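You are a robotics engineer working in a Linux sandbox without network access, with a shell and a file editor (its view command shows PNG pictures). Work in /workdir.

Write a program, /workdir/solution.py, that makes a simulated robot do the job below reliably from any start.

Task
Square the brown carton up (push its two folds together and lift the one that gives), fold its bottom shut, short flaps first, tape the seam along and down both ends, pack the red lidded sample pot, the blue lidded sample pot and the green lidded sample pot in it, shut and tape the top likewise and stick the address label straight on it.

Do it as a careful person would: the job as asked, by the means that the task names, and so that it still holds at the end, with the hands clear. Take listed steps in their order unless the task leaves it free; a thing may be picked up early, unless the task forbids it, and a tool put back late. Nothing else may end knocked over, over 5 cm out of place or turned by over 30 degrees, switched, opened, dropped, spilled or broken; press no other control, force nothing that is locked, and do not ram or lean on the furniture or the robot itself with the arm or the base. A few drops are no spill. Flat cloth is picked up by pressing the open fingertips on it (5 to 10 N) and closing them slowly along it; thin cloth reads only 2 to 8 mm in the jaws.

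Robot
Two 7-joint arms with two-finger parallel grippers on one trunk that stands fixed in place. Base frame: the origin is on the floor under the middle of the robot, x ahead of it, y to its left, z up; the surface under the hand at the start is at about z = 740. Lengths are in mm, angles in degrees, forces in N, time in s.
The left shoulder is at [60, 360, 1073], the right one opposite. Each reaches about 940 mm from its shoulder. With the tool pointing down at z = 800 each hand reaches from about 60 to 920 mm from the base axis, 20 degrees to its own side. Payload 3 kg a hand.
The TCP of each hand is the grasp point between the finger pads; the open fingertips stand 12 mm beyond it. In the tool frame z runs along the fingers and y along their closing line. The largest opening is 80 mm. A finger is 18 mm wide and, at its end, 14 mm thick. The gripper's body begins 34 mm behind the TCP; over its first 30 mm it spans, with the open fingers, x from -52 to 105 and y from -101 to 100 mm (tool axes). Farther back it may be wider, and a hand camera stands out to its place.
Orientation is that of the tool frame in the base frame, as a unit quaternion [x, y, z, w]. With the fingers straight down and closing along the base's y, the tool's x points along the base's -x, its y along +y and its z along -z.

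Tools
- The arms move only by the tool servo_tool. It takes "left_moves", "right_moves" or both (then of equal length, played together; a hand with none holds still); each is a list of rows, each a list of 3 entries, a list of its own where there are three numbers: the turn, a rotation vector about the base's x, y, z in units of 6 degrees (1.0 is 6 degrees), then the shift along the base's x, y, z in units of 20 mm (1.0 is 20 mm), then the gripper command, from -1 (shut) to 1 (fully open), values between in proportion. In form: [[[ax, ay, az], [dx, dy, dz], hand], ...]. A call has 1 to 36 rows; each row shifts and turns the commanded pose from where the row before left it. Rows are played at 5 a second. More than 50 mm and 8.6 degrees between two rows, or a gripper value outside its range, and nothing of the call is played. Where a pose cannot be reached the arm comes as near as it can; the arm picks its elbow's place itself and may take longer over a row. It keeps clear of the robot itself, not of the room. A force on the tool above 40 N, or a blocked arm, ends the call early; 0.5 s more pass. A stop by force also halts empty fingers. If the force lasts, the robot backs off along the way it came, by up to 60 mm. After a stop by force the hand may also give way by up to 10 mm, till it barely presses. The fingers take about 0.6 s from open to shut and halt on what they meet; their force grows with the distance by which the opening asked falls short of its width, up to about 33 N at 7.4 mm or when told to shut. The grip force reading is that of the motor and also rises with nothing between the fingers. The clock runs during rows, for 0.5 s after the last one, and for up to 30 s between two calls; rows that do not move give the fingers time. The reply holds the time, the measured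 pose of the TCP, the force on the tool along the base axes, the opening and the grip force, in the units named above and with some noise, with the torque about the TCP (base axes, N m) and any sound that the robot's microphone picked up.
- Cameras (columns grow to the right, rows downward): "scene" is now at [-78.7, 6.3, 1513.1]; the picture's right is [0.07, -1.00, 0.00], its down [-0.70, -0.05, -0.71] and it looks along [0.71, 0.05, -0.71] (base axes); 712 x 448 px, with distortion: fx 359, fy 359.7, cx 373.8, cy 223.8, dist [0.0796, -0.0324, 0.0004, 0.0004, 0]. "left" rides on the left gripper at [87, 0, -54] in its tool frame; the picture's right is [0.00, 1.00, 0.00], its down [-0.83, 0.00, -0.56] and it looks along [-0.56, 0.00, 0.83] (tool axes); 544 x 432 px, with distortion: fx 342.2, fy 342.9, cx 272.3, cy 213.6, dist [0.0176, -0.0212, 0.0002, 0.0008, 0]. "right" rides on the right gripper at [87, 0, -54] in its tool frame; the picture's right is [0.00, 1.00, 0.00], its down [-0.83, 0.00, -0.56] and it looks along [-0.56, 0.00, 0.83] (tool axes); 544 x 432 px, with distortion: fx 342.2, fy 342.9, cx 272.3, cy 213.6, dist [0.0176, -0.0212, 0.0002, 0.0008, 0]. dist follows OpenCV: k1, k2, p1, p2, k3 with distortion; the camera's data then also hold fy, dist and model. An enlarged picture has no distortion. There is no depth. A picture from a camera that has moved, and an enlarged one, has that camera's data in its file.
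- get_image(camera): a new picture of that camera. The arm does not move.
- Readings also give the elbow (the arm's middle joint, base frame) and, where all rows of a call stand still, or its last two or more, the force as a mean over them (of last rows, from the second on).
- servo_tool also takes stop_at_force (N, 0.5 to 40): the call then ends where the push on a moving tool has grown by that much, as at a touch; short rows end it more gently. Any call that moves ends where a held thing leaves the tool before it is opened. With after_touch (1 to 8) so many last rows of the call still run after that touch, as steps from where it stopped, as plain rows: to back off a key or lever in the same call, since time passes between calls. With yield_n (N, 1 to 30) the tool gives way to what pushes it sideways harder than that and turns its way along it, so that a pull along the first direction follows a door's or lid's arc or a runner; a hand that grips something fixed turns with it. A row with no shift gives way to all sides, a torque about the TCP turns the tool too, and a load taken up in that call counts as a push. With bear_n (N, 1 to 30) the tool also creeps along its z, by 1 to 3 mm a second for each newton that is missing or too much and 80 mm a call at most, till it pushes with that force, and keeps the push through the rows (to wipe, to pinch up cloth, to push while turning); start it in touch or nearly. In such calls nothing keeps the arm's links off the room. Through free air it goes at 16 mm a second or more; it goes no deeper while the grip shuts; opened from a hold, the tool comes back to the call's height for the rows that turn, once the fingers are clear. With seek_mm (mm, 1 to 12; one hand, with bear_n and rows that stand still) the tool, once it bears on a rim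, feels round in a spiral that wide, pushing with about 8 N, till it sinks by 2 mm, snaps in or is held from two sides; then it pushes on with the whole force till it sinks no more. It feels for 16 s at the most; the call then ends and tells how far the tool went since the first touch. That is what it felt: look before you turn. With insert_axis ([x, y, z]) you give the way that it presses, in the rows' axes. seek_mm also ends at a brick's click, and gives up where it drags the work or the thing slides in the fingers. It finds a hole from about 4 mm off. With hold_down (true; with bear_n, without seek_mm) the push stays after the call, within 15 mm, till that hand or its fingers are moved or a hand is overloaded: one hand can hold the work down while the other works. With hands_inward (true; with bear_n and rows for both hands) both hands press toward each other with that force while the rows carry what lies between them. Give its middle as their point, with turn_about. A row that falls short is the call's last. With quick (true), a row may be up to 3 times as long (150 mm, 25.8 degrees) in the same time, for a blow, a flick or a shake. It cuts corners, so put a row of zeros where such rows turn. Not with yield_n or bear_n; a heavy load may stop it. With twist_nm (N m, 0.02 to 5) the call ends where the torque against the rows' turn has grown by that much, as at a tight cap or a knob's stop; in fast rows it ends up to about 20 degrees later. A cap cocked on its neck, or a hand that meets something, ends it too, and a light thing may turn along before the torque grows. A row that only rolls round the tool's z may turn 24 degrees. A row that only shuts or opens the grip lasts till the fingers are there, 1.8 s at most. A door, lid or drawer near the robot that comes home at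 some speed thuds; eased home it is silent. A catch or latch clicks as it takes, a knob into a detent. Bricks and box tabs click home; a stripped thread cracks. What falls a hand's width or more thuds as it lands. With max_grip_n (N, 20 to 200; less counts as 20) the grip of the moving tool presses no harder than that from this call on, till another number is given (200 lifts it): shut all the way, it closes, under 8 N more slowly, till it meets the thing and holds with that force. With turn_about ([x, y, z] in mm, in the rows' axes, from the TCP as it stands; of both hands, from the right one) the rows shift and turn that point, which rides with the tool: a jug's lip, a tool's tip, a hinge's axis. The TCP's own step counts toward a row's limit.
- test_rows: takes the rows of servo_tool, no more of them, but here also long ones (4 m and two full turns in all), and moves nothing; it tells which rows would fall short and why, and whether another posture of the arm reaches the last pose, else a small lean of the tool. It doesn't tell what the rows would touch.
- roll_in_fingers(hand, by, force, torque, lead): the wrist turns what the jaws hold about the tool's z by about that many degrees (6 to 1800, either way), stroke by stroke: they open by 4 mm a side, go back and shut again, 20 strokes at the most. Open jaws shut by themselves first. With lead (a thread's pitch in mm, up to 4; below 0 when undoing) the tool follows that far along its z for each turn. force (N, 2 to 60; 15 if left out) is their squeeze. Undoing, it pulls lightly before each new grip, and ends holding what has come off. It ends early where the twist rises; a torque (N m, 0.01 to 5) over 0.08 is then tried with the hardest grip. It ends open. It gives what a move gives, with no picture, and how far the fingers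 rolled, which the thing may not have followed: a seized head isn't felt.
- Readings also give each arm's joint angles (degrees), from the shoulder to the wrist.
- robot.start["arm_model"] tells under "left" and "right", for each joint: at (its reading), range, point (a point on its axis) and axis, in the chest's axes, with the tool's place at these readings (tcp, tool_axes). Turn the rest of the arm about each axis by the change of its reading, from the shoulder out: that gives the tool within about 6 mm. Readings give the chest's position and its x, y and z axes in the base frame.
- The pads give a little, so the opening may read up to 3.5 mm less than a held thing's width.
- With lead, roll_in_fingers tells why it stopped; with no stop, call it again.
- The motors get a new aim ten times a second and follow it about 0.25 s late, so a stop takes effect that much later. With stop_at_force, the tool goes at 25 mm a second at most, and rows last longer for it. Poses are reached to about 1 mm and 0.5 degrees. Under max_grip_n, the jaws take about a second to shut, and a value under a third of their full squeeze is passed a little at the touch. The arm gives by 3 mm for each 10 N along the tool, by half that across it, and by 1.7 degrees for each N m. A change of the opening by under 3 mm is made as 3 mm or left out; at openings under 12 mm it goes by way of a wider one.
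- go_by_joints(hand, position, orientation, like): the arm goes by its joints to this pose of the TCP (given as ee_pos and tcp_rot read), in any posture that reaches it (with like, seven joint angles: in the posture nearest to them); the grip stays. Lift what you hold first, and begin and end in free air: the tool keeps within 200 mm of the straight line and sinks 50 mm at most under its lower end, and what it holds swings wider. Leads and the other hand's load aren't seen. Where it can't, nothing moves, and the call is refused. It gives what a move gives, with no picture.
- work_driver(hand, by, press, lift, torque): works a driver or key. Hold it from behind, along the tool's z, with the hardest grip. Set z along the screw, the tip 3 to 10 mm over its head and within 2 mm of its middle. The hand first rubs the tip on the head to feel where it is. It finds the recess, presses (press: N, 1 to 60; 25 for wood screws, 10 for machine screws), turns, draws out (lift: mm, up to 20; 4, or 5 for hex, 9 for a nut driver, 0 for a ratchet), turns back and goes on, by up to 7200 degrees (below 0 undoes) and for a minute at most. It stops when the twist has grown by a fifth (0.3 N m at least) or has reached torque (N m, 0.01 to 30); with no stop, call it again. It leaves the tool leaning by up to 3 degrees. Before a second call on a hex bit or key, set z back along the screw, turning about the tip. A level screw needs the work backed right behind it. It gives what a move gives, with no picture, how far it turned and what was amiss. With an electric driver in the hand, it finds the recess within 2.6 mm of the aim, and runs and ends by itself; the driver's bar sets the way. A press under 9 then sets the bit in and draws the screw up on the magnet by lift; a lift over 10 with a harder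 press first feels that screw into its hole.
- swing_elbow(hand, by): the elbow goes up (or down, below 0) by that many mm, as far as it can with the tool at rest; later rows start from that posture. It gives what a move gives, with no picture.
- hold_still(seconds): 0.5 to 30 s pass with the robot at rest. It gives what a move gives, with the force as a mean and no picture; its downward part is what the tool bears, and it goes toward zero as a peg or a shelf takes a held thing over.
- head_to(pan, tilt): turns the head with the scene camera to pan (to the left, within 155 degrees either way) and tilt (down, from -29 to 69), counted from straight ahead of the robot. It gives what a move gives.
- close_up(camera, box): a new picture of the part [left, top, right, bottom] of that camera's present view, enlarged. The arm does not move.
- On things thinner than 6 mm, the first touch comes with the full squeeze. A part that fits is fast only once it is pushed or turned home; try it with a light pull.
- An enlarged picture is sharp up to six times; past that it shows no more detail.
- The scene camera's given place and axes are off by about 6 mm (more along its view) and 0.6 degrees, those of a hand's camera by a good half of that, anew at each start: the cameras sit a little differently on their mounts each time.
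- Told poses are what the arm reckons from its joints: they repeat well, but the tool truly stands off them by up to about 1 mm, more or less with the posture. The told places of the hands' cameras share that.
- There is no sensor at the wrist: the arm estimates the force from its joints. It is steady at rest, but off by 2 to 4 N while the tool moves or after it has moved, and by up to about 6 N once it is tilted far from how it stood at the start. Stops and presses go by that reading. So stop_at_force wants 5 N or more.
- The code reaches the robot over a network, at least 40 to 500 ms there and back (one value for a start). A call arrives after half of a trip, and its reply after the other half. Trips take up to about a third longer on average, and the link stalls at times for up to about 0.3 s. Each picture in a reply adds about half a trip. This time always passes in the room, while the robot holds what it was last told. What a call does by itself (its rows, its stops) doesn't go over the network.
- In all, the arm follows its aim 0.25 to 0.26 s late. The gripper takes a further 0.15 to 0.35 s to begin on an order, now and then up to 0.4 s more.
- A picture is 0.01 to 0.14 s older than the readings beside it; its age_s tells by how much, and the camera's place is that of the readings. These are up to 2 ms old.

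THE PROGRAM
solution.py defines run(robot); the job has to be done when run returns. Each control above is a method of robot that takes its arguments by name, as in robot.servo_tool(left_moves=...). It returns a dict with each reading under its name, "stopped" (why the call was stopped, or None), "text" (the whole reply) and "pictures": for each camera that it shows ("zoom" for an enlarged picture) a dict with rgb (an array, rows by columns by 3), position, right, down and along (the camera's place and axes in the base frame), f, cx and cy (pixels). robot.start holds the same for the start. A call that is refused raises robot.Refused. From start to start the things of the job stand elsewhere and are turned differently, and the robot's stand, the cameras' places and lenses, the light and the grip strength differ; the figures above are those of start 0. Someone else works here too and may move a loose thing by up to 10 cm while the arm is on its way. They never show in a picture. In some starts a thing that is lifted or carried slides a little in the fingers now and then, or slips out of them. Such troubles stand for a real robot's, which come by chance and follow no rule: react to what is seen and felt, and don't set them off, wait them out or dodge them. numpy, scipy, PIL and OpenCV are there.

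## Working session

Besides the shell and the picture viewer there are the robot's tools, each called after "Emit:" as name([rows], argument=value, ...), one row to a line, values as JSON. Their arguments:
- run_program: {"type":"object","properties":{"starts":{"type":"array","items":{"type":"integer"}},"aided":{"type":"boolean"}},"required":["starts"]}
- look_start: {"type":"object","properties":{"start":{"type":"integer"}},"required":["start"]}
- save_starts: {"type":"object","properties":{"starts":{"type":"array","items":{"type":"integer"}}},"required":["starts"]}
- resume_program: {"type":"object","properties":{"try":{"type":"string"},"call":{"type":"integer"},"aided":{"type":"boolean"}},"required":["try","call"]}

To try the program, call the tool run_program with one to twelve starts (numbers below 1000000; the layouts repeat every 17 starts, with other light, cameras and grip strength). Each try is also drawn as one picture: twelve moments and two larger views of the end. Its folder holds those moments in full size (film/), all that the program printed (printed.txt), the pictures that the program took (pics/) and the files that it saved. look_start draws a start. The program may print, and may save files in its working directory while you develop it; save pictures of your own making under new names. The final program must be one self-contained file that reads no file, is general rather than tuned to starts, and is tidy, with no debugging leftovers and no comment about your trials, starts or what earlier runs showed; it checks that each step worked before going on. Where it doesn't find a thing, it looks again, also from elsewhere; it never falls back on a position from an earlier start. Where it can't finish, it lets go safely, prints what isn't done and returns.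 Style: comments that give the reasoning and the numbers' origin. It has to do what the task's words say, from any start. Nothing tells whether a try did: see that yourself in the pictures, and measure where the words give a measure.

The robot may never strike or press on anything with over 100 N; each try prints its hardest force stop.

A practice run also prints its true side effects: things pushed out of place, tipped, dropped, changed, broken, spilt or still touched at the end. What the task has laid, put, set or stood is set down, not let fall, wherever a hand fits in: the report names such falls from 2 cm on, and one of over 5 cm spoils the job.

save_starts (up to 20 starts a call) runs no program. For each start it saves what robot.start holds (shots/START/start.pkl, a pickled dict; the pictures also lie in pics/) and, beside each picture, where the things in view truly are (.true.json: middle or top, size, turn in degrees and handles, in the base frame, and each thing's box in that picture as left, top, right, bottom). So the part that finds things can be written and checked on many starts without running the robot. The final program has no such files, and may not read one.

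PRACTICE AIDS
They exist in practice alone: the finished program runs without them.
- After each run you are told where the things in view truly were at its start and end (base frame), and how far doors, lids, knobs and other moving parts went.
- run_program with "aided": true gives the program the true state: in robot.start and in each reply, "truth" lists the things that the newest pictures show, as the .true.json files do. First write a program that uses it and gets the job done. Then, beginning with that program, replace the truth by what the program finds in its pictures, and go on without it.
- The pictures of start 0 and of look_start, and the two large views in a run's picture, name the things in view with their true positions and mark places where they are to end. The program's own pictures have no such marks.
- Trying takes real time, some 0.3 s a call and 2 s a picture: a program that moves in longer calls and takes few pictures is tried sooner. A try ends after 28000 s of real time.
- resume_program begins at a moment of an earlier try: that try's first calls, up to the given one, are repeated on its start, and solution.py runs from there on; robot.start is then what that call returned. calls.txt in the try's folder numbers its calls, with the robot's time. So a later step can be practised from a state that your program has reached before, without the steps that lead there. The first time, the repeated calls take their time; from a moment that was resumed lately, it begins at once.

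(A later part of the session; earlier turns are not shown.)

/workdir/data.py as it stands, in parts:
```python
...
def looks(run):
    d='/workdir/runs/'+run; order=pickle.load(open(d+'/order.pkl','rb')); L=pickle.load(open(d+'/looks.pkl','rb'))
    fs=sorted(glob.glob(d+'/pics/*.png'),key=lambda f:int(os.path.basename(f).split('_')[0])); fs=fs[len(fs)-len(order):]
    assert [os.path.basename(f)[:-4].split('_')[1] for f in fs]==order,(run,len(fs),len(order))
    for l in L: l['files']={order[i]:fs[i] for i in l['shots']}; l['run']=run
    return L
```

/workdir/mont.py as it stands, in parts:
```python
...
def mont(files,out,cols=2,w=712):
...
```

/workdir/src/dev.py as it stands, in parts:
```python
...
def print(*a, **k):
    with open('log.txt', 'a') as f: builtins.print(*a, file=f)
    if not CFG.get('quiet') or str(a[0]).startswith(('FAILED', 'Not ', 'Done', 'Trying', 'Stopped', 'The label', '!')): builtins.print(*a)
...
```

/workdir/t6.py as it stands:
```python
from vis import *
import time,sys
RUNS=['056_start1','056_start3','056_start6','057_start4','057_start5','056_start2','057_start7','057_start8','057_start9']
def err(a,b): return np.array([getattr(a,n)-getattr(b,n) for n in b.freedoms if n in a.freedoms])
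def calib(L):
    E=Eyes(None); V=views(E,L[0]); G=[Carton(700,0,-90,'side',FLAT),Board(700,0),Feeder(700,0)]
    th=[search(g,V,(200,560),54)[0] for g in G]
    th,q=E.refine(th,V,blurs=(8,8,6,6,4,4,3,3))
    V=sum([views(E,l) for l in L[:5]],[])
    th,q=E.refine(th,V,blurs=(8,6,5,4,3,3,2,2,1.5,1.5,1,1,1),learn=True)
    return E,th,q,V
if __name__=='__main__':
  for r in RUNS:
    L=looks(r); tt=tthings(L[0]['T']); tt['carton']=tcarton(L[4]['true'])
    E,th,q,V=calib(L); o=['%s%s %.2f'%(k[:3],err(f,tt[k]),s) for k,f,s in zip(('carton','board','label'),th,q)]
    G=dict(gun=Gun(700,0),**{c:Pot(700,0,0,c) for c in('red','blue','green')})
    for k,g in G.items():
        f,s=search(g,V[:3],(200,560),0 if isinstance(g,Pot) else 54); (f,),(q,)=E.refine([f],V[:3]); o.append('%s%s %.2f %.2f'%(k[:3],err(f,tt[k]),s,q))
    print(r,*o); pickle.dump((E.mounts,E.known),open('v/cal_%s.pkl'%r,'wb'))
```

Emit:
run_program(starts=[2,4,8,9], aided=true)

```text
start 2: the program ran to its end; ended at 750 s after 378 calls; force stops 0; side effects: none; picture: runs/063_start2/film.png
truly, at the start (base frame, mm): brown carton middle [674.0, 77.0, 742.0], turned -83.0 degrees; red lidded sample pot middle [582.0, -216.0, 770.0], turned -93.0 degrees; brown carton inside top [624.0, 71.0, 813.0], turned -83.0 degrees; blue lidded sample pot middle [662.0, -220.0, 770.0], turned -93.0 degrees; green lidded sample pot middle [741.0, -224.0, 770.0], turned -93.0 degrees; address label middle [712.0, 337.0, 823.0], turned -101.0 degrees; red tape gun middle [694.0, -347.0, 777.0], turned -3.0 degrees; sample board middle [703.0, -308.0, 744.0], turned -93.0 degrees; brown carton left bottom flap middle [583.0, 97.0, 748.0], turned to 0.0 degrees (shut 90.0, open 0.0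); label feeder middle [745.0, 331.0, 785.0], turned -101.0 degrees; brown carton left wall middle [670.0, 107.0, 748.0], turned to 2.0 degrees (shut 90.0, open 0.0); brown carton front bottom flap middle [583.0, 66.0, 742.0], turned to 0.0 degrees (shut 90.0, open 0.0); brown carton right bottom flap middle [607.0, -102.0, 744.0], turned to -0.0 degrees (shut 90.0, open 0.0); brown carton back bottom flap middle [600.0, -73.0, 751.0], turned to 0.0 degrees (shut 90.0, open 0.0); label board middle [729.0, 334.0, 744.0], turned -101.0 degrees; brown carton right wall middle [694.0, -92.0, 744.0], turned to 2.0 degrees (shut 90.0, open 0.0)
truly, at the end (base frame, mm): brown carton middle [648.0, -66.0, 797.0], turned 172.0 degrees; address label middle [655.0, 36.0, 855.0], turned -98.0 degrees; red tape gun middle [693.0, -351.0, 777.0], turned -3.0 degrees; label feeder middle [745.0, 331.0, 785.0], turned -101.0 degrees; sample board middle [702.0, -308.0, 744.0], turned -93.0 degrees; label board middle [729.0, 334.0, 744.0], turned -101.0 degrees; brown carton front top flap middle [653.0, -31.0, 853.0], turned to 90.2 degrees (shut 90.0, open 0.0); brown carton right top flap middle [589.0, 16.0, 849.0], turned to 89.9 degrees (shut 90.0, open 0.0); brown carton back top flap middle [656.0, 41.0, 853.0], turned to 90.3 degrees (shut 90.0, open 0.0); brown carton back wall middle [661.0, 77.0, 797.0], turned to 92.7 degrees (shut 90.0, open 0.0); brown carton left top flap middle [720.0, -5.0, 849.0], turned to 89.9 degrees (shut 90.0, open 0.0)
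truly, parts that move: brown carton left bottom flap turns from 90 (shut) to 0 (open) degrees: 0 at the start, 0 to 172 on the way, 89.7 at the end; brown carton left wall turns from 90 (shut) to 0 (open) degrees: 2 at the start, 2 to 135 on the way, 87.3 at the end; brown carton front bottom flap turns from 90 (shut) to 0 (open) degrees: 0 at the start, 0 to 90.4 on the way, 90 at the end; brown carton right bottom flap turns from 90 (shut) to 0 (open) degrees: -0 at the start, -0 to 172 on the way, 89.7 at the end; brown carton back bottom flap turns from 90 (shut) to 0 (open) degrees: 0 at the start, 0 to 90.3 on the way, 90 at the end; brown carton right wall turns from 90 (shut) to 0 (open) degrees: 2 at the start, 2 to 135 on the way, 87.3 at the end; brown carton back wall turns from 90 (shut) to 0 (open) degrees: 178 at the start, 45 to 178 on the way, 92.7 at the end; brown carton left top flap turns from 90 (shut) to 0 (open) degrees: 0 at the start, -106.9 to 136.2 on the way, 89.9 at the end
! STOP 212 ('pick', 878) stopped in row 5 (right hand): the held thing left the tool; the commanded pose is now the measured one
Trying again: the blue pot is not in the hand.
The label lies 0 degrees off the line of the carton.
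Done.

start 4: the program ran to its end; ended at 827 s after 370 calls; force stops 0; side effects: none; picture: runs/063_start4/film.png
truly, at the start (base frame, mm): brown carton middle [710.0, 177.0, 742.0], turned -90.0 degrees; red lidded sample pot middle [577.0, -132.0, 770.0], turned -89.0 degrees; brown carton inside top [660.0, 176.0, 813.0], turned -90.0 degrees; blue lidded sample pot middle [657.0, -130.0, 770.0], turned -89.0 degrees; green lidded sample pot middle [737.0, -129.0, 770.0], turned -89.0 degrees; address label middle [690.0, 437.0, 823.0], turned -89.0 degrees; label feeder middle [723.0, 438.0, 785.0], turned -89.0 degrees; label board middle [707.0, 437.0, 744.0], turned -89.0 degrees; brown carton left bottom flap middle [622.0, 206.0, 748.0], turned to 0.0 degrees (shut 90.0, open 0.0); red tape gun middle [698.0, -254.0, 777.0], turned 1.0 degrees; brown carton left wall middle [710.0, 207.0, 748.0], turned to 2.0 degrees (shut 90.0, open 0.0); brown carton front bottom flap middle [619.0, 176.0, 742.0], turned to 0.0 degrees (shut 90.0, open 0.0); brown carton right bottom flap middle [623.0, 6.0, 744.0], turned to -0.0 degrees (shut 90.0, open 0.0); sample board middle [704.0, -214.0, 744.0], turned -89.0 degrees; brown carton back bottom flap middle [619.0, 36.0, 751.0], turned to 0.0 degrees (shut 90.0, open 0.0); brown carton right wall middle [711.0, 6.0, 744.0], turned to 2.0 degrees (shut 90.0, open 0.0)
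truly, at the end (base frame, mm): brown carton middle [636.0, 28.0, 797.0], turned 165.0 degrees; address label middle [655.0, 127.0, 855.0], turned -105.0 degrees; label feeder middle [727.0, 437.0, 785.0], turned -89.0 degrees; brown carton back top flap middle [657.0, 134.0, 853.0], turned to 90.2 degrees (shut 90.0, open 0.0); brown carton right top flap middle [587.0, 117.0, 849.0], turned to 89.9 degrees (shut 90.0, open 0.0); red tape gun middle [694.0, -255.0, 777.0], turned 0.0 degrees; brown carton back wall middle [666.0, 169.0, 797.0], turned to 92.8 degrees (shut 90.0, open 0.0); label board middle [711.0, 437.0, 744.0], turned -89.0 degrees; brown carton right wall middle [553.0, 124.0, 797.0], turned to 87.2 degrees (shut 90.0, open 0.0); sample board middle [703.0, -216.0, 744.0], turned -89.0 degrees; brown carton front top flap middle [645.0, 63.0, 853.0], turned to 90.2 degrees (shut 90.0, open 0.0); brown carton left top flap middle [715.0, 80.0, 849.0], turned to 89.9 degrees (shut 90.0, open 0.0); brown carton right bottom flap middle [587.0, 117.0, 745.0], turned to 89.7 degrees (shut 90.0, open 0.0)
truly, parts that move: brown carton left bottom flap turns from 90 (shut) to 0 (open) degrees: 0 at the start, 0 to 172 on the way, 89.7 at the end; brown carton left wall turns from 90 (shut) to 0 (open) degrees: 2 at the start, 2 to 135 on the way, 87.2 at the end; brown carton front bottom flap turns from 90 (shut) to 0 (open) degrees: 0 at the start, -0.1 to 90.4 on the way, 90 at the end; brown carton right bottom flap turns from 90 (shut) to 0 (open) degrees: -0 at the start, -0 to 172 on the way, 89.7 at the end; brown carton back bottom flap turns from 90 (shut) to 0 (open) degrees: 0 at the start, 0 to 90.4 on the way, 90 at the end; brown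 carton right wall turns from 90 (shut) to 0 (open) degrees: 2 at the start, 2 to 135 on the way, 87.2 at the end; brown carton left top flap turns from 90 (shut) to 0 (open) degrees: 0 at the start, -106.3 to 134.9 on the way, 89.9 at the end; brown carton back wall turns from 90 (shut) to 0 (open) degrees: 178 at the start, 45 to 178 on the way, 92.8 at the end
The label lies 0 degrees off the line of the carton.
Done.

start 8: the program ran to its end; ended at 766 s after 360 calls; force stops 2, the hardest at 62 N; side effects: none; picture: runs/063_start8/film.png
truly, at the start (base frame, mm): brown carton middle [674.0, 63.0, 742.0], turned -93.0 degrees; red lidded sample pot middle [583.0, -229.0, 770.0], turned -91.0 degrees; brown carton inside top [625.0, 65.0, 813.0], turned -93.0 degrees; blue lidded sample pot middle [663.0, -230.0, 770.0], turned -91.0 degrees; green lidded sample pot middle [743.0, -231.0, 770.0], turned -91.0 degrees; address label middle [691.0, 291.0, 823.0], turned -55.0 degrees; label feeder middle [718.0, 310.0, 785.0], turned -55.0 degrees; brown carton left wall middle [676.0, 93.0, 748.0], turned to 2.0 degrees (shut 90.0, open 0.0); brown carton left bottom flap middle [588.0, 97.0, 748.0], turned to 0.0 degrees (shut 90.0, open 0.0); label board middle [705.0, 300.0, 744.0], turned -55.0 degrees; brown carton front bottom flap middle [583.0, 67.0, 742.0], turned to 0.0 degrees (shut 90.0, open 0.0); brown carton left top flap middle [763.0, 89.0, 748.0], turned to 0.0 degrees (shut 90.0, open 0.0); red tape gun middle [700.0, -355.0, 777.0], turned -1.0 degrees; brown carton front top flap middle [766.0, 59.0, 742.0], turned to 0.0 degrees (shut 90.0, open 0.0); sample board middle [707.0, -316.0, 744.0], turned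 -91.0 degrees; brown carton right bottom flap middle [579.0, -103.0, 744.0], turned to -0.0 degrees (shut 90.0, open 0.0)
truly, at the end (base frame, mm): address label middle [691.0, 291.0, 823.0], turned -55.0 degrees
truly, parts that move: brown carton left wall turns from 90 (shut) to 0 (open) degrees: 2 at the start, 2 to 135 on the way, 87.3 at the end; brown carton left bottom flap turns from 90 (shut) to 0 (open) degrees: 0 at the start, 0 to 172 on the way, 89.7 at the end; brown carton front bottom flap turns from 90 (shut) to 0 (open) degrees: 0 at the start, -0.2 to 90.4 on the way, 90 at the end; brown carton left top flap turns from 90 (shut) to 0 (open) degrees: 0 at the start, -105 to 137.1 on the way, 89.6 at the end; brown carton front top flap turns from 90 (shut) to 0 (open) degrees: 0 at the start, -124.7 to 90.3 on the way, 88.7 at the end; brown carton right bottom flap turns from 90 (shut) to 0 (open) degrees: -0 at the start, -0 to 172 on the way, 89.7 at the end; brown carton right wall turns from 90 (shut) to 0 (open) degrees: 2 at the start, 2 to 135 on the way, 87.2 at the end; brown carton back bottom flap turns from 90 (shut) to 0 (open) degrees: 0 at the start, 0 to 90.4 on the way, 90 at the end
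!  look turn_over end [651.2 -10.6 -1.8 89.8] err [ 0.2 -4.1 -0.7 -0.2] <<< q 0.40
! gone tape gun [ 609. -380. 0.6] err [ 1. -4. 1.6] <<< q 0.26 d 2.0
! STOP 298 ('pick', 878) stopped in row 9 (right hand): the held thing left the tool; the commanded pose is now the measured one
Trying again: the tape gun is not in the hand.
! not found look bottom [594.3 -15.9 -1.9 90.2 90. 90. 90. 90. ] q 0.16 best 0.24
! not found look bottom [594.3 -15.9 -1.9 90.2 90. 90. 90. 90. ] q 0.16 best 0.24
! not found look bottom [604.3 -15.4 -0.4 90.2 90. 90. 90. 90. ] q 0.11 best 0.26
! not found look bottom [605.2 121.5 -1.4 90.3 90. 90. 90. 90. ] q 0.08 best 0.21
! STOP 349 ('look', 820) stopped in row 11 (left hand): the force on the tool passed its limit at 47 N (the readings are from after the
Trying again: stopped in row 11 (left hand): the force on the tool passed its limit at 47 N (the readings are from after the stop) (hand on the other arm); the commanded pose is now the measured one.
! not found look bottom [603.9 -16.9 -0.7 90.3 90. 90. 90. 90. ] q 0.16 best 0.27
! not found look bottom [603.9 -16.9 -0.7 90.3 90. 90. 90. 90. ] q 0.16 best 0.27
! not found look bottom [598.4 -16. 0.5 94. 90. 90. 90. 90. ] q 0.10 best 0.20
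! not found look bottom [604.2 98. -0.4 90.1 90. 90. 90. 90. ] q 0.09 best 0.20
! STOP 358 ('look', 820) stopped in row 11 (right hand): the force on the tool passed its limit at 62 N (the readings are from after th
FAILED 10 (Failed('stopped in row 11 (right hand): the force on the tool passed its limit at 62 N (the readings are from after the stop) (hand on the other arm); the commanded pose is now the measured one'), [791, 1595, 1621, 820, 188])

start 9: the program ran to its end; ended at 905 s after 377 calls; force stops 0; side effects: none; picture: runs/063_start9/film.png
truly, at the start (base frame, mm): brown carton middle [698.0, 63.0, 742.0], turned -86.0 degrees; red lidded sample pot middle [574.0, -222.0, 770.0], turned -86.0 degrees; brown carton inside top [648.0, 60.0, 813.0], turned -86.0 degrees; blue lidded sample pot middle [653.0, -217.0, 770.0], turned -86.0 degrees; green lidded sample pot middle [733.0, -212.0, 770.0], turned -86.0 degrees; address label middle [684.0, 302.0, 823.0], turned -88.0 degrees; label feeder middle [717.0, 303.0, 785.0], turned -88.0 degrees; brown carton left bottom flap middle [608.0, 88.0, 748.0], turned to 0.0 degrees (shut 90.0, open 0.0); label board middle [701.0, 303.0, 744.0], turned -88.0 degrees; brown carton front bottom flap middle [606.0, 58.0, 742.0], turned to 0.0 degrees (shut 90.0, open 0.0); brown carton left wall middle [696.0, 93.0, 748.0], turned to 2.0 degrees (shut 90.0, open 0.0); red tape gun middle [700.0, -339.0, 777.0], turned 4.0 degrees; brown carton left top flap middle [783.0, 99.0, 748.0], turned to 0.0 degrees (shut 90.0, open 0.0); sample board middle [704.0, -299.0, 744.0], turned -86.0 degrees; brown carton front top flap middle [789.0, 69.0, 742.0], turned to 0.0 degrees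 (shut 90.0, open 0.0); brown carton back bottom flap middle [615.0, -82.0, 751.0], turned to 0.0 degrees (shut 90.0, open 0.0)
truly, at the end (base frame, mm): brown carton middle [657.0, -68.0, 797.0], turned 176.0 degrees; address label middle [658.0, 38.0, 855.0], turned -95.0 degrees; label feeder middle [717.0, 303.0, 785.0], turned -88.0 degrees; red tape gun middle [702.0, -343.0, 777.0], turned 4.0 degrees; sample board middle [704.0, -300.0, 744.0], turned -87.0 degrees; label board middle [701.0, 303.0, 744.0], turned -88.0 degrees; brown carton front top flap middle [660.0, -33.0, 853.0], turned to 90.3 degrees (shut 90.0, open 0.0); brown carton right top flap middle [593.0, 10.0, 849.0], turned to 89.9 degrees (shut 90.0, open 0.0); brown carton back top flap middle [659.0, 40.0, 853.0], turned to 90.3 degrees (shut 90.0, open 0.0); brown carton back wall middle [661.0, 75.0, 797.0], turned to 92.7 degrees (shut 90.0, open 0.0); brown carton left top flap middle [725.0, -3.0, 849.0], turned to 89.9 degrees (shut 90.0, open 0.0); brown carton right wall middle [558.0, 12.0, 797.0], turned to 87.3 degrees (shut 90.0, open 0.0)
truly, parts that move: brown carton left bottom flap turns from 90 (shut) to 0 (open) degrees: 0 at the start, 0 to 172 on the way, 89.7 at the end; brown carton front bottom flap turns from 90 (shut) to 0 (open) degrees: 0 at the start, 0 to 90.4 on the way, 90 at the end; brown carton left wall turns from 90 (shut) to 0 (open) degrees: 2 at the start, 2 to 135 on the way, 87.3 at the end; brown carton left top flap turns from 90 (shut) to 0 (open) degrees: 0 at the start, -106.4 to 134.6 on the way, 89.9 at the end; brown carton front top flap turns from 90 (shut) to 0 (open) degrees: 0 at the start, -125.5 to 90.3 on the way, 90.3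 at the end; brown carton back bottom flap turns from 90 (shut) to 0 (open) degrees: 0 at the start, 0 to 90.4 on the way, 90 at the end; brown carton right bottom flap turns from 90 (shut) to 0 (open) degrees: -0 at the start, -0 to 172 on the way, 89.7 at the end; brown carton right wall turns from 90 (shut) to 0 (open) degrees: 2 at the start, 2 to 135 on the way, 87.3 at the end
! gone tape gun [ 608.2 -361.5 2.5] err [ 0.2 3.5 -1.5] q 0.26 d 2.4
The label lies 0 degrees off the line of the carton.
Done.
```

View /workdir/runs/063_start8/film.png

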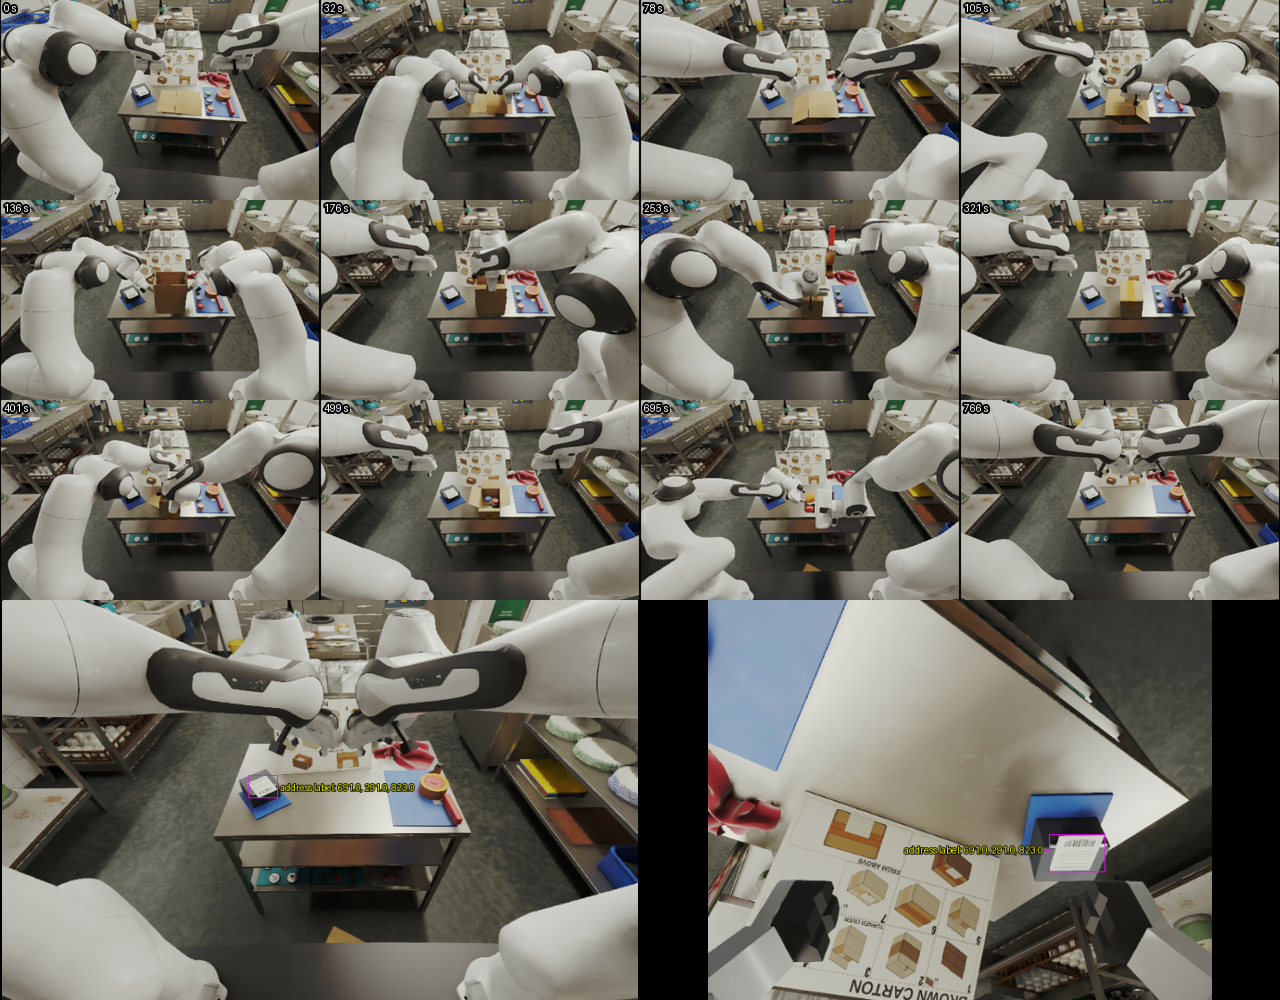

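```bash
cd /workdir; ./lg 063_start8 10 40 220; for s in 2 4 9; do grep -h -E "gun (lifted|aside|mid|end)|pot held|near limit|in hand" runs/063_start$s/log.txt | sed 's/  */ /g' | cut -c1-150; echo; done
```

```text
10 shut and tape the top [call 252 t542]
 look shut_in_turn bottom [606.1 -10.1 -2.9 92.7 90. 90. 90. -63.7] err [ 0.1 -0.1 -0.1 -0.1 0. 0. -0.3 0.3] q 0.55
 look hold_seam bottom [606.6 -9.2 -3.1 93.3 90. 90. 40.5 90. ] err [ 0.6 0.6 -0.6 0.8 0. 0. -0.2 -0.3] q 0.56
 look hold_seam bottom [606. -10.1 -2.8 93. 90. 90. 90. 90. ] err [ 0. -0.1 -0.5 0.8 0. 0. -0.3 -0.3] q 0.65
 joints right [-44.4, -12.5, 45.5, 127.1, 10.3, 61.9, -4.4] -> [1.0, -8.4, 2.4, 126.9, 0.5, 61.4, 3.0] off [-0.5 0.5 0.3] 2.2s 
 find approach tape gun [ 608.4 -381.8 1.4] err [ 0.4 -5.8 2.4] <<< q 0.63 best 0.64
! gone tape gun [ 609. -380. 0.6] err [ 1. -4. 1.6] <<< q 0.26 d 2.0
 find seek tape gun [ 607.3 -376.7 -1.1] q 0.77 best 1.02
 find approach tape gun [ 607.3 -376.2 -1.1] err [-0.7 -0.2 -0.1] q 0.79 best 0.73
 still tape gun [ 609.6 -376.3 -0.8] err [ 1.6 -0.3 0.2] q 0.70 d 2.4
! STOP 298 ('pick', 878) stopped in row 9 (right hand): the held thing left the tool; the commanded pose is now the measured one
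Trying again: the tape gun is not in the hand.
 find approach tape gun [ 590.5 -415.5 4.5] err [-1.5 0.5 -0.5] q 0.76 best 0.65
 still tape gun [ 592.6 -416.5 5.1] err [ 0.6 -0.5 0.1] q 0.72 d 2.4
 gun lifted handle [55.9 -0.5 -3.5] centre [-37.7 17.3 -4.5] 22.0
 gun aside handle [56.8 -0.6 -2.9] centre [-36.5 17.5 -2.6] 22.0
 gun mid handle [ 52.9 -14.7 -3. ] centre [-32.2 27.3 -3.3] 27.5
 gun end handle [52.1 -0.3 -2.6] centre [-41. 17.2 -3. ] 22.0
 joints left [-103.7, 32.0, 110.7, 125.2, -31.7, 69.8, 22.1] -> [13.3, -8.7, -15.0, 126.9, -2.5, 61.6, -0.4] off [-0.1 -0.4 0. ] 4.4s 
! not found look bottom [594.3 -15.9 -1.9 90.2 90. 90. 90. 90. ] q 0.16 best 0.24
! not found look bottom [594.3 -15.9 -1.9 90.2 90. 90. 90. 90. ] q 0.16 best 0.24
! not found look bottom [604.3 -15.4 -0.4 90.2 90. 90. 90. 90. ] q 0.11 best 0.26
! not found look bottom [605.2 121.5 -1.4 90.3 90. 90. 90. 90. ] q 0.08 best 0.21
! STOP 349 ('look', 820) stopped in row 11 (left hand): the force on the tool passed its limit at 47 N (the readings are from after the
Trying again: stopped in row 11 (left hand): the force on the tool passed its limit at 47 N (the readings are from after the stop) (hand on the other arm); the commanded pose is now the measured one.
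! not found look bottom [603.9 -16.9 -0.7 90.3 90. 90. 90. 90. ] q 0.16 best 0.27
! not found look bottom [603.9 -16.9 -0.7 90.3 90. 90. 90. 90. ] q 0.16 best 0.27
! not found look bottom [598.4 -16. 0.5 94. 90. 90. 90. 90. ] q 0.10 best 0.20
! not found look bottom [604.2 98. -0.4 90.1 90. 90. 90. 90. ] q 0.09 best 0.20
! STOP 358 ('look', 820) stopped in row 11 (right hand): the force on the tool passed its limit at 62 N (the readings are from after th
FAILED 10 (Failed('stopped in row 11 (right hand): the force on the tool passed its limit at 62 N (the readings are from after the stop) (hand on the other arm); the commanded pose is now the measured one'), [791, 1595, 
 gun lifted handle [58. -0. -2.5] centre [-35.3 16.9 -2. ] 21.8
 gun aside handle [58. 0.2 -3.1] centre [-35.4 17.6 -2.8] 21.8
 gun mid handle [58. -0.2 -2.5] centre [-35.4 17.2 -2.5] 21.8
 gun end handle [58. -0.3 -2.8] centre [-35. 16.7 -1.7] 21.8
 near limit ('splay', 1205) right [21.7, 0.8, 18.5, 133.4, 25.6, 33.9, 114.4]
 pot held [array([-8.5, -0.2, 22.3])] 46.7
 pot held [array([-5.9, 0.4, 22.3])] 46.7
 pot held [array([-7. , -0.5, 20.6])] 47.0
 near limit ('fold_top_ends', 1228) right [27.3, 13.0, 12.8, 130.6, 17.2, 27.0, 119.5]
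 near limit ('fold_top_ends', 1229) right [45.0, 19.9, -4.2, 128.5, 23.4, 24.1, 115.1]
 near limit ('fold_top_ends', 1232) right [71.1, 8.6, -32.0, 126.7, 21.0, 39.2, 119.0]
 gun lifted handle [58.9 -0.1 -2.3] centre [-34.3 17.6 -2.9] 21.8
 gun aside handle [59.7 -0.4 -2.3] centre [-34.7 16.9 -2.4] 21.8
 gun mid handle [58.7 -0. -3.3] centre [-34.7 17.2 -2.6] 21.8
 gun end handle [58.8 -0.1 -2.3] centre [-35.2 16.8 -2.1] 21.8
 near limit ('approach', 862) left [-86.6, 78.5, 69.8, 133.6, -161.9, 33.0, -6.9]
 near limit ('stick_label', 1448) left [-78.9, 80.9, 68.7, 124.6, -160.5, 31.9, -7.8]
 near limit ('stick_label', 1449) left [-79.0, 81.0, 68.7, 124.7, -161.0, 31.9, -7.7]
 near limit ('stick_label', 1450) left [-79.0, 78.1, 70.6, 125.3, -156.9, 31.6, -8.3]
 in hand held [-0.6 3.2 -0.2] q 0.58

 near limit ('slide_flat', 970) right [57.4, 16.3, -26.5, 109.3, 8.5, 56.4, 117.2]
 near limit ('sweep', 1002) right [54.0, 24.6, -19.2, 115.3, 11.8, 42.1, 117.1]
 near limit ('turn_lengthwise', 1128) right [88.3, 30.9, -53.7, 97.4, 26.9, 65.6, 115.5]
 near limit ('turn_lengthwise', 1129) right [86.9, 33.3, -51.2, 99.8, 29.0, 61.2, 114.2]
 near limit ('turn_lengthwise', 1131) right [86.9, 33.2, -51.2, 99.8, 29.0, 61.2, 114.1]
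 gun lifted handle [57. -0.5 -2.3] centre [-36.3 17. -2.9] 21.8
 gun aside handle [57.6 -0. -6. ] centre [-35.9 16.7 0.1] 21.8
 gun mid handle [57.3 -0.2 -6.4] centre [-36.2 16.7 -0.4] 21.8
 gun end handle [57.2 0. -6.5] centre [-35.9 17.7 -0.6] 21.8
 near limit ('splay', 1205) right [106.3, 23.4, -61.8, 118.1, 49.1, 40.8, 118.1]
 pot held [array([-5.8, -0.6, 22.2])] 46.8
 pot held [array([-3.9, -0.5, 21.9])] 46.8
 pot held [array([-4.9, 0.1, 22.9])] 46.4
 near limit ('fold_top_ends', 1228) right [84.9, 28.6, -39.3, 114.0, 43.6, 37.1, 118.5]
 near limit ('fold_top_ends', 1229) right [87.6, 38.1, -42.5, 110.9, 51.5, 38.4, 114.4]
 near limit ('fold_top_ends', 1232) right [102.3, 33.8, -62.1, 109.8, 47.9, 51.8, 118.6]
 gun lifted handle [58. 0. -3.1] centre [-35. 17. -2.6] 21.8
 gun aside handle [58.7 0.3 -3.2] centre [-34.8 17.4 -2.8] 21.8
 gun mid handle [58.8 0.4 -2.4] centre [-34.6 17.8 -2.6] 21.8
 gun end handle [58.9 0.9 -2.7] centre [-35.1 17.2 -2.7] 21.8
 near limit ('approach', 862) left [-97.4, 77.2, 70.0, 137.8, -162.8, 36.3, -4.2]
 near limit ('stick_label', 1448) left [-90.2, 80.2, 68.8, 129.1, -161.5, 35.5, -5.7]
 near limit ('stick_label', 1449) left [-90.5, 80.2, 69.1, 129.4, -161.9, 35.6, -5.5]
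 near limit ('stick_label', 1450) left [-90.4, 77.5, 71.2, 129.7, -157.6, 35.1, -6.4]
 in hand held [0.9 6. 0.8] q 0.58

 near limit ('sweep', 1002) right [38.6, 16.8, -10.7, 125.9, 5.0, 37.7, 114.4]
 gun lifted handle [55.9 0.9 -3.7] centre [-37.4 18.4 -3.2] 22.0
 gun aside handle [56.4 -0.9 -2.2] centre [-38. 16.7 -2.7] 22.0
 gun mid handle [55.2 -0.1 -2. ] centre [-38.2 17.1 -2.2] 22.0
 gun end handle [56.5 -0.6 -2.8] centre [-37.5 16.4 -2.3] 22.0
 near limit ('splay', 1205) right [21.5, 0.8, 18.4, 133.3, 25.3, 34.3, 114.5]
 pot held [array([-8.8, 0.5, 21. ])] 46.7
 pot held [array([-7.1, 0.6, 21.7])] 46.7
 pot held [array([-8.6, 1.3, 21.6])] 46.7
 near limit ('fold_top_ends', 1228) right [27.2, 12.3, 12.8, 131.4, 17.8, 27.1, 118.9]
 near limit ('fold_top_ends', 1229) right [45.5, 19.3, -4.7, 129.2, 23.6, 24.1, 114.8]
 near limit ('fold_top_ends', 1232) right [73.4, 8.0, -34.3, 127.5, 21.0, 39.3, 118.9]
 gun lifted handle [57.5 1.5 -0.9] centre [-36.7 18.9 -2.5] 22.0
 gun aside handle [56.5 -0.1 -1.1] centre [-36.9 17. -1.3] 22.0
 gun mid handle [56. -0.4 -1.8] centre [-37.5 16.9 -1.9] 22.0
 gun end handle [56.4 -0.5 -2.3] centre [-37.6 16.3 -2.2] 22.0
 near limit ('approach', 862) left [-15.2, 17.9, 21.4, 138.9, -164.0, 35.1, 75.1]
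 near limit ('stick_label', 1448) left [-17.4, 25.7, 22.6, 130.0, -163.6, 33.8, 70.8]
 near limit ('stick_label', 1449) left [-17.4, 25.5, 22.7, 130.1, -163.7, 34.1, 70.8]
 near limit ('stick_label', 1450) left [-17.6, 22.7, 22.9, 129.7, -162.2, 30.6, 70.2]
 near limit ('stick_label', 1451) left [-18.4, 11.2, 22.9, 128.0, -156.1, 17.8, 66.7]
 in hand held [-4.4 2.6 0.8] q 0.78
```

```bash
cd /workdir; python3 - <<'P'
import pickle,glob
L=pickle.load(open('runs/063_start8/looks.pkl','rb'))
pics=sorted(p for p in glob.glob('runs/063_start8/pics/*.png') if '/000_' not in p)
print(len(pics), pics[:3])
for l in L:
    if 290<l['n']<335: print(l['n'],l['kind'],[pics[i].split('/')[-1] for i in l['shots']], l['read']['right_force'], l['read']['left_force'], {k:(v['centre'],v.get('yaw'),v.get('tilt')) for k,v in l['T'].items() if k in('brown carton','red tape gun')})
P
sed -n 296,335p runs/063_start8/calls.txt | tr '\n' ';'; ls runs/063_start8/film; cat mont.py
```

```text
110 ['runs/063_start8/pics/003_left.png', 'runs/063_start8/pics/004_right.png', 'runs/063_start8/pics/005_scene.png']
291 seek ['332_right.png', '333_zoom.png'] [-0.5, -2.0, -1.4] [-0.1, -0.2, 18.4] {'brown carton': ([606.0, -82.0, 797.0], 177.0, 90)}
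293 approach ['336_right.png'] [-0.2, -1.2, 0.6] [-0.9, 0.1, 18.9] {'brown carton': ([606.0, -82.0, 797.0], 177.0, 90), 'red tape gun': ([702.0, -360.0, 777.0], -1.0, 0)}
295 approach ['338_right.png'] [-0.7, -0.2, -0.7] [0.4, -0.5, 17.5] {'brown carton': ([606.0, -82.0, 797.0], 177.0, 90), 'red tape gun': ([702.0, -360.0, 777.0], -1.0, 0)}
302 approach ['345_right.png'] [-0.2, -0.8, -0.3] [-1.8, 2.5, 7.6] {'brown carton': ([606.0, -82.0, 797.0], 177.0, 90), 'red tape gun': ([683.0, -391.0, 777.0], 5.0, 0)}
304 approach ['347_right.png'] [0.9, -2.3, 0.3] [-1.0, 1.6, 6.6] {'brown carton': ([606.0, -82.0, 797.0], 177.0, 90), 'red tape gun': ([683.0, -391.0, 777.0], 5.0, 0)}
309 gun lifted ['351_right.png', '352_zoom.png'] [1.1, -1.7, -4.2] [-0.6, 1.8, 6.5] {'brown carton': ([606.0, -82.0, 797.0], 177.0, 90), 'red tape gun': ([684.0, -391.0, 948.0], 5.0, 0)}
312 gun aside ['354_right.png', '355_zoom.png'] [-0.3, 0.6, -2.8] [-1.5, 2.7, 6.6] {'brown carton': ([606.0, -82.0, 797.0], 177.0, 90), 'red tape gun': ([795.0, -151.0, 1023.0], 177.0, 90)}
321 gun mid ['365_right.png'] [6.2, 1.4, -0.9] [-4.9, 1.3, 4.0] {'brown carton': ([573.0, -86.0, 797.0], 174.0, 90), 'red tape gun': ([723.0, -19.0, 997.0], -6.0, 90)}
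332 gun end ['377_right.png'] [-0.7, 2.3, -5.3] [-1.6, 3.2, -0.4] {'brown carton': ([326.0, -39.0, 2.0], 63.0, 0), 'red tape gun': ([516.0, -8.0, 1040.0], -28.0, 90)}
296 630.0 s servo_tool;297 632.0 s servo_tool;298 634.9 s servo_tool;299 636.4 s servo_tool;300 637.3 s servo_tool;301 638.2 s servo_tool;302 638.5 s get_image;303 640.5 s servo_tool;304 640.7 s get_image;305 643.2 s servo_tool;306 644.8 s servo_tool;307 647.3 s servo_tool;308 647.6 s get_image;309 647.9 s close_up;310 653.0 s servo_tool;311 653.2 s get_image;312 653.5 s close_up;313 655.9 s servo_tool;314 658.8 s servo_tool;315 659.9 s servo_tool;316 661.3 s servo_tool;317 662.8 s servo_tool;318 664.7 s servo_tool;319 667.0 s servo_tool;320 671.2 s servo_tool;321 671.4 s get_image;322 673.0 s servo_tool;323 677.6 s servo_tool;324 679.1 s servo_tool;325 686.6 s servo_tool;326 694.5 s servo_tool;327 695.9 s servo_tool;328 697.0 s servo_tool;329 698.5 s servo_tool;330 700.4 s servo_tool;331 705.4 s servo_tool;332 705.6 s get_image;333 707.0 s servo_tool;334 712.0 s servo_tool;335 716.4 s go_by_joints;00_0s.png
01_32s.png
02_78s.png
03_105s.png
04_136s.png
05_176s.png
06_253s.png
07_321s.png
08_401s.png
09_499s.png
10_695s.png
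11_766s.png
import sys,cv2,numpy as np,glob,os
def mont(files,out,cols=2,w=712):
    ims=[]
    for f in files:
        i=cv2.imread(f); i=cv2.resize(i,(w,int(i.shape[0]*w/i.shape[1])),interpolation=cv2.INTER_AREA if w<i.shape[1] else cv2.INTER_CUBIC)
        cv2.putText(i,os.path.basename(f)[:-4],(4,14),0,0.5,(0,0,0),3);cv2.putText(i,os.path.basename(f)[:-4],(4,14),0,0.5,(0,255,255),1); ims.append(i)
    rows=[]
    for k in range(0,len(ims),cols):
        r=ims[k:k+cols]; H=max(i.shape[0] for i in r)
        r=[np.pad(i,((0,H-i.shape[0]),(0,0),(0,0))) for i in r]
        while len(r)<cols: r.append(r[0]*0)
        rows.append(np.hstack(r))
    cv2.imwrite(out,np.vstack(rows))
if __name__=='__main__':
    mont(sys.argv[3:],'/workdir/v/m.png',int(sys.argv[1]),int(sys.argv[2]))
```

```bash
cd /workdir; python3 - <<'P'
import pickle,glob
from mont import mont
fs=[]
for r in ('063_start4','063_start9'):
    L=pickle.load(open(f'runs/{r}/looks.pkl','rb'))
    pics=sorted(p for p in glob.glob(f'runs/{r}/pics/*.png') if '/000_' not in p)
    k=0
    for l in L:
        if l['kind'] in('gun lifted','gun aside') and l['n']<200: fs+=[pics[i] for i in l['shots']]
mont(fs,'v/m.png',4,400)
P
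```

```text
(no output)
```

View /workdir/v/m.png

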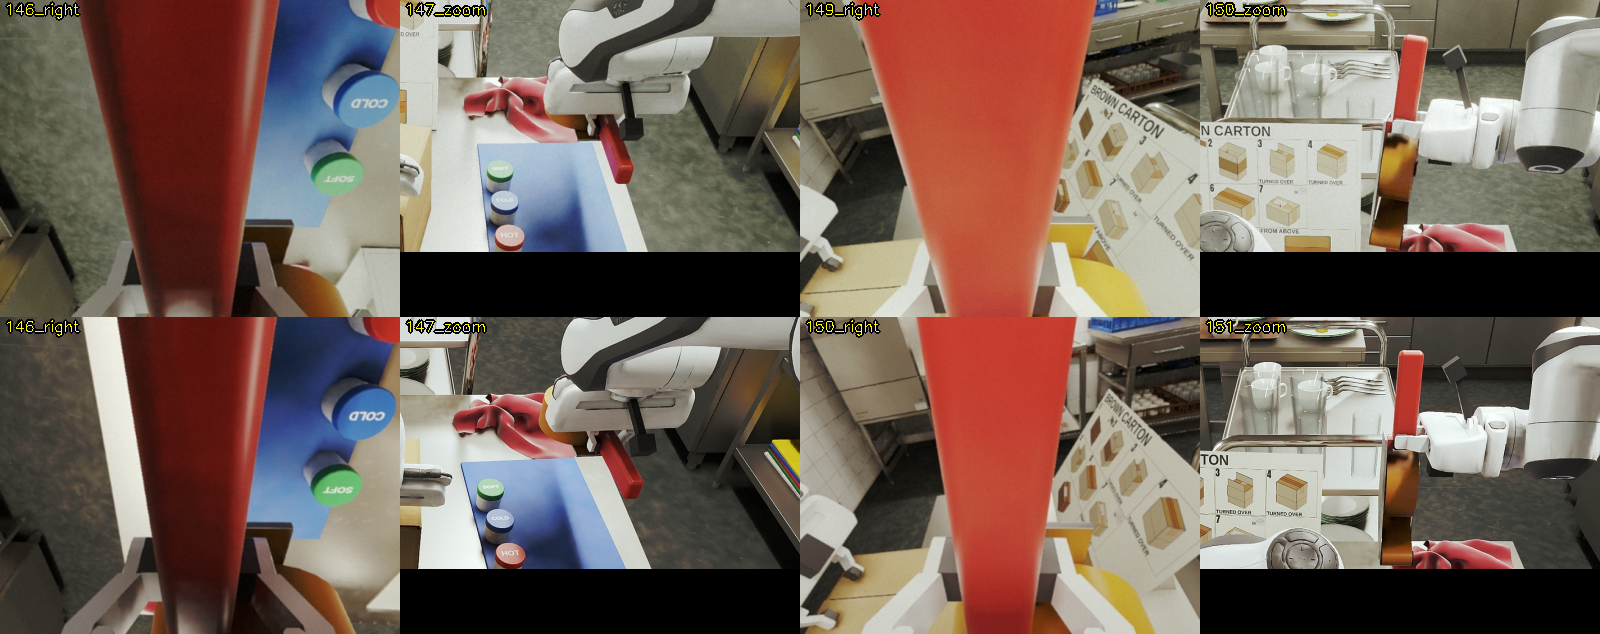

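```bash
cd /workdir; cat data.py; cat vis.py; cat t9.py | head -50
```

```text
import pickle,glob,os,json,cv2,numpy as np
def loadpic(f):
    p={k:(np.array(v) if isinstance(v,list) else v) for k,v in json.load(open(f[:-4]+'.json')).items()}
    p['rgb']=cv2.imread(f)[...,::-1].copy(); p['file']=f; return p
def looks(run):
    d='/workdir/runs/'+run; order=pickle.load(open(d+'/order.pkl','rb')); L=pickle.load(open(d+'/looks.pkl','rb'))
    fs=sorted(glob.glob(d+'/pics/*.png'),key=lambda f:int(os.path.basename(f).split('_')[0])); fs=fs[len(fs)-len(order):]
    assert [os.path.basename(f)[:-4].split('_')[1] for f in fs]==order,(run,len(fs),len(order))
    for l in L: l['files']={order[i]:fs[i] for i in l['shots']}; l['run']=run
    return L
from data import *
exec(open('/workdir/src/a_base.py').read()+open('/workdir/src/b_eyes.py').read())
np.set_printoptions(precision=1, suppress=True, linewidth=200)
def views(E,l,cams=('left','right','zoom')):
    E.arms=Arms.__new__(Arms); E.arms.read=l['read']; o=[]
    for c in cams:
        if c in l['files']:
            p=loadpic(l['files'][c]); v=E.view('scene' if c=='zoom' else c,p); v.rgb=cv2.cvtColor(v.lab,cv2.COLOR_Lab2RGB); v.rgb=np.uint8(v.rgb*255); o.append(v)
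    return o
def tcarton(t):
    if 'flaps' not in t: return Carton(**t)
    f=(90,)*4 if t['rests_on']=='end' else t['flaps']
    return Carton(t['x'],t['y'],t['yaw'],t['rests_on'],t['shear'],*f)
def tthings(T):
    o={}
    if 'sample board' in T: b=T['sample board']; o['board']=Board(*b['centre'][:2],b['yaw']+90)
    if 'address label' in T: b=T['address label']; o['label']=Feeder(*b['centre'][:2],b['yaw']+90)
    if 'red tape gun' in T: b=T['red tape gun']; o['gun']=Gun(*b['handles'][0][:2],b['yaw'])
    for c in('red','blue','green'):
        if c+' lidded sample pot' in T: o[c]=Pot(*T[c+' lidded sample pot']['centre'][:2],0,c)
    return o
def draw(v,things,k=2,crop=True,sp=2.5):
    im=cv2.resize(v.rgb[...,::-1],None,fx=k,fy=k,interpolation=cv2.INTER_CUBIC); al=[]
    S=sum([t.solids() for t in things],[])
    for t in things:
        s=t.solids(); p,w=Marks(s,sp).on(s); p=p[v.shows(p,S)]; px=v.project(p); px=px[v.inside(px)]; al.append(px)
        for u in (px+.5)*k-.5: cv2.circle(im,(int(u[0]*8),int(u[1]*8)),5,(255,0,255),-1,cv2.LINE_AA,3)
    al=np.concatenate(al)
    if crop and len(al): a=np.maximum(al.min(0)-12,0).astype(int)*k; b=(al.max(0)+12).astype(int)*k; im=im[a[1]:b[1],a[0]:b[0]]
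    return im
def sheet(ims,cols,w,out='/workdir/v/m.png'):
    ims=[cv2.resize(i,None,fx=min(w/i.shape[1],w/i.shape[0]),fy=min(w/i.shape[1],w/i.shape[0]),interpolation=cv2.INTER_AREA) for i in ims]; rows=[]
    for k in range(0,len(ims),cols):
        r=ims[k:k+cols]; H=max(i.shape[0] for i in r); r=[np.pad(i,((0,H-i.shape[0]),(0,w+1-i.shape[1]),(0,0))) for i in r]
        rows.append(np.hstack(r+[r[0]*0]*(cols-len(r))))
    cv2.imwrite(out,np.vstack(rows))
def sc(c): return ' '.join('%.1f'%getattr(c,n) for n in c.freedoms)
from t6 import *
tab={}
for r in RUNS:
    L=looks(r); E=Eyes(None); E.mounts[:],E.known=pickle.load(open('v/cal_%s.pkl'%r,'rb')); T={}; lastc=None; packed=[]; th=tthings(L[0]['T'])
    for i,l in enumerate(L):
        k=l['kind']
        def go(name,g,t,reach,turn,fixed=(),V=None):
            V=V or views(E,l); f,s=search(g,V,reach,turn,fixed); (f,),(q,)=E.refine([f],V,fixed)
            b=max(fitness(f.solids(),[v],3,fixed)[0,0] for v in V)
            tab.setdefault(name,[]).append((err(f,t)[:3] if t else np.zeros(2),b,q))
        if k=='carton':
            c=lastc=tcarton(l['true'])
            if 4<i<12 and r!='057_start8': E.refine([c],views(E,l),learn=True)
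            if r!='057_start8':
                go('carton '+l['stage'][:20],replace(c,**{n:SHUT for n in FLAPS if getattr(c,n)>85}),c,12,6)
                if r in RUNS[:2]:
                  for alt in (replace(c,shear=FLAT if c.shear>20 else 35),replace(c,shear=35 if c.shear>60 else 80)) if c.rests_on=='side' else (replace(c,rests_on='flaps' if c.rests_on=='bottom' else 'bottom'),replace(c,yaw=c.yaw+90)): go('wrong carton',alt,None,60,12)
        if r=='057_start8' and i>0: continue
        if k=='overview':
            for n in('board','label','gun','red','blue','green'): go('over '+n,th[n],th[n],36,12)
        if k=='gun' and 'bottom' in l['stage']: go('gun',th['gun'],th['gun'],36,12); go('nogun',replace(th['gun'],y=th['gun'].y+190),None,100,30)
        if k=='label': go('feeder',th['label'],th['label'],36,12); go('label',th['label'].label(),th['label'],36,12)
        if k=='label near': go('feeder near',th['label'],th['label'],36,12); go('label near',th['label'].label(),th['label'],36,12)
        if k=='pots':
            for col in('red','blue','green'):
                inn=col in packed
                go('nopot' if inn else 'pots',Pot(680,-250,0,col),None if inn else th[col],(200,130),0,tthings(l['T'])['gun'].solids()+lastc.solids())
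        if k=='pot':
            col=l['colour']; go('pot',th[col],th[col],120,0,th['gun'].solids())
            for p in packed: go('nopot near',replace(th[col],colour=p),None,120,0,th['gun'].solids())
        if k=='pot held': packed.append(col)
        if k=='carton' and l['stage'].startswith('pack'):
            for col in('red','blue','green'): go('packed',Pot(c.x,c.y,0,col,TABLE+7.5),None,90,0,c.solids())
        if k=='carton' and l['stage'].startswith('open the top'):
            for col in('red','blue','green'): go('not packed',Pot(c.x,c.y,0,col,TABLE+7.5),None,90,0,c.solids())
        if k=='carton' and l['stage'].startswith('push'):
            go('stuck',Label(c.x,c.y,c.yaw,CREASE_Z['bottom']+2.5),tthings(l['T'])['label'],60,30)
        if k=='carton' and l['stage'].startswith('tape the top'): go('not stuck',Label(c.x,c.y,c.yaw,CREASE_Z['bottom']+2.5),None,60,30)
for k,v in tab.items():
    e=np.array([x[0] for x in v]); print(k,len(v),'med',np.median(e,0),'max',abs(e).max(0),'best',np.percentile([x[1]*100 for x in v],[0,10,50,90,100]).round(),'q',np.percentile([x[2]*100 for x in v],[0,50,100]).round())
```

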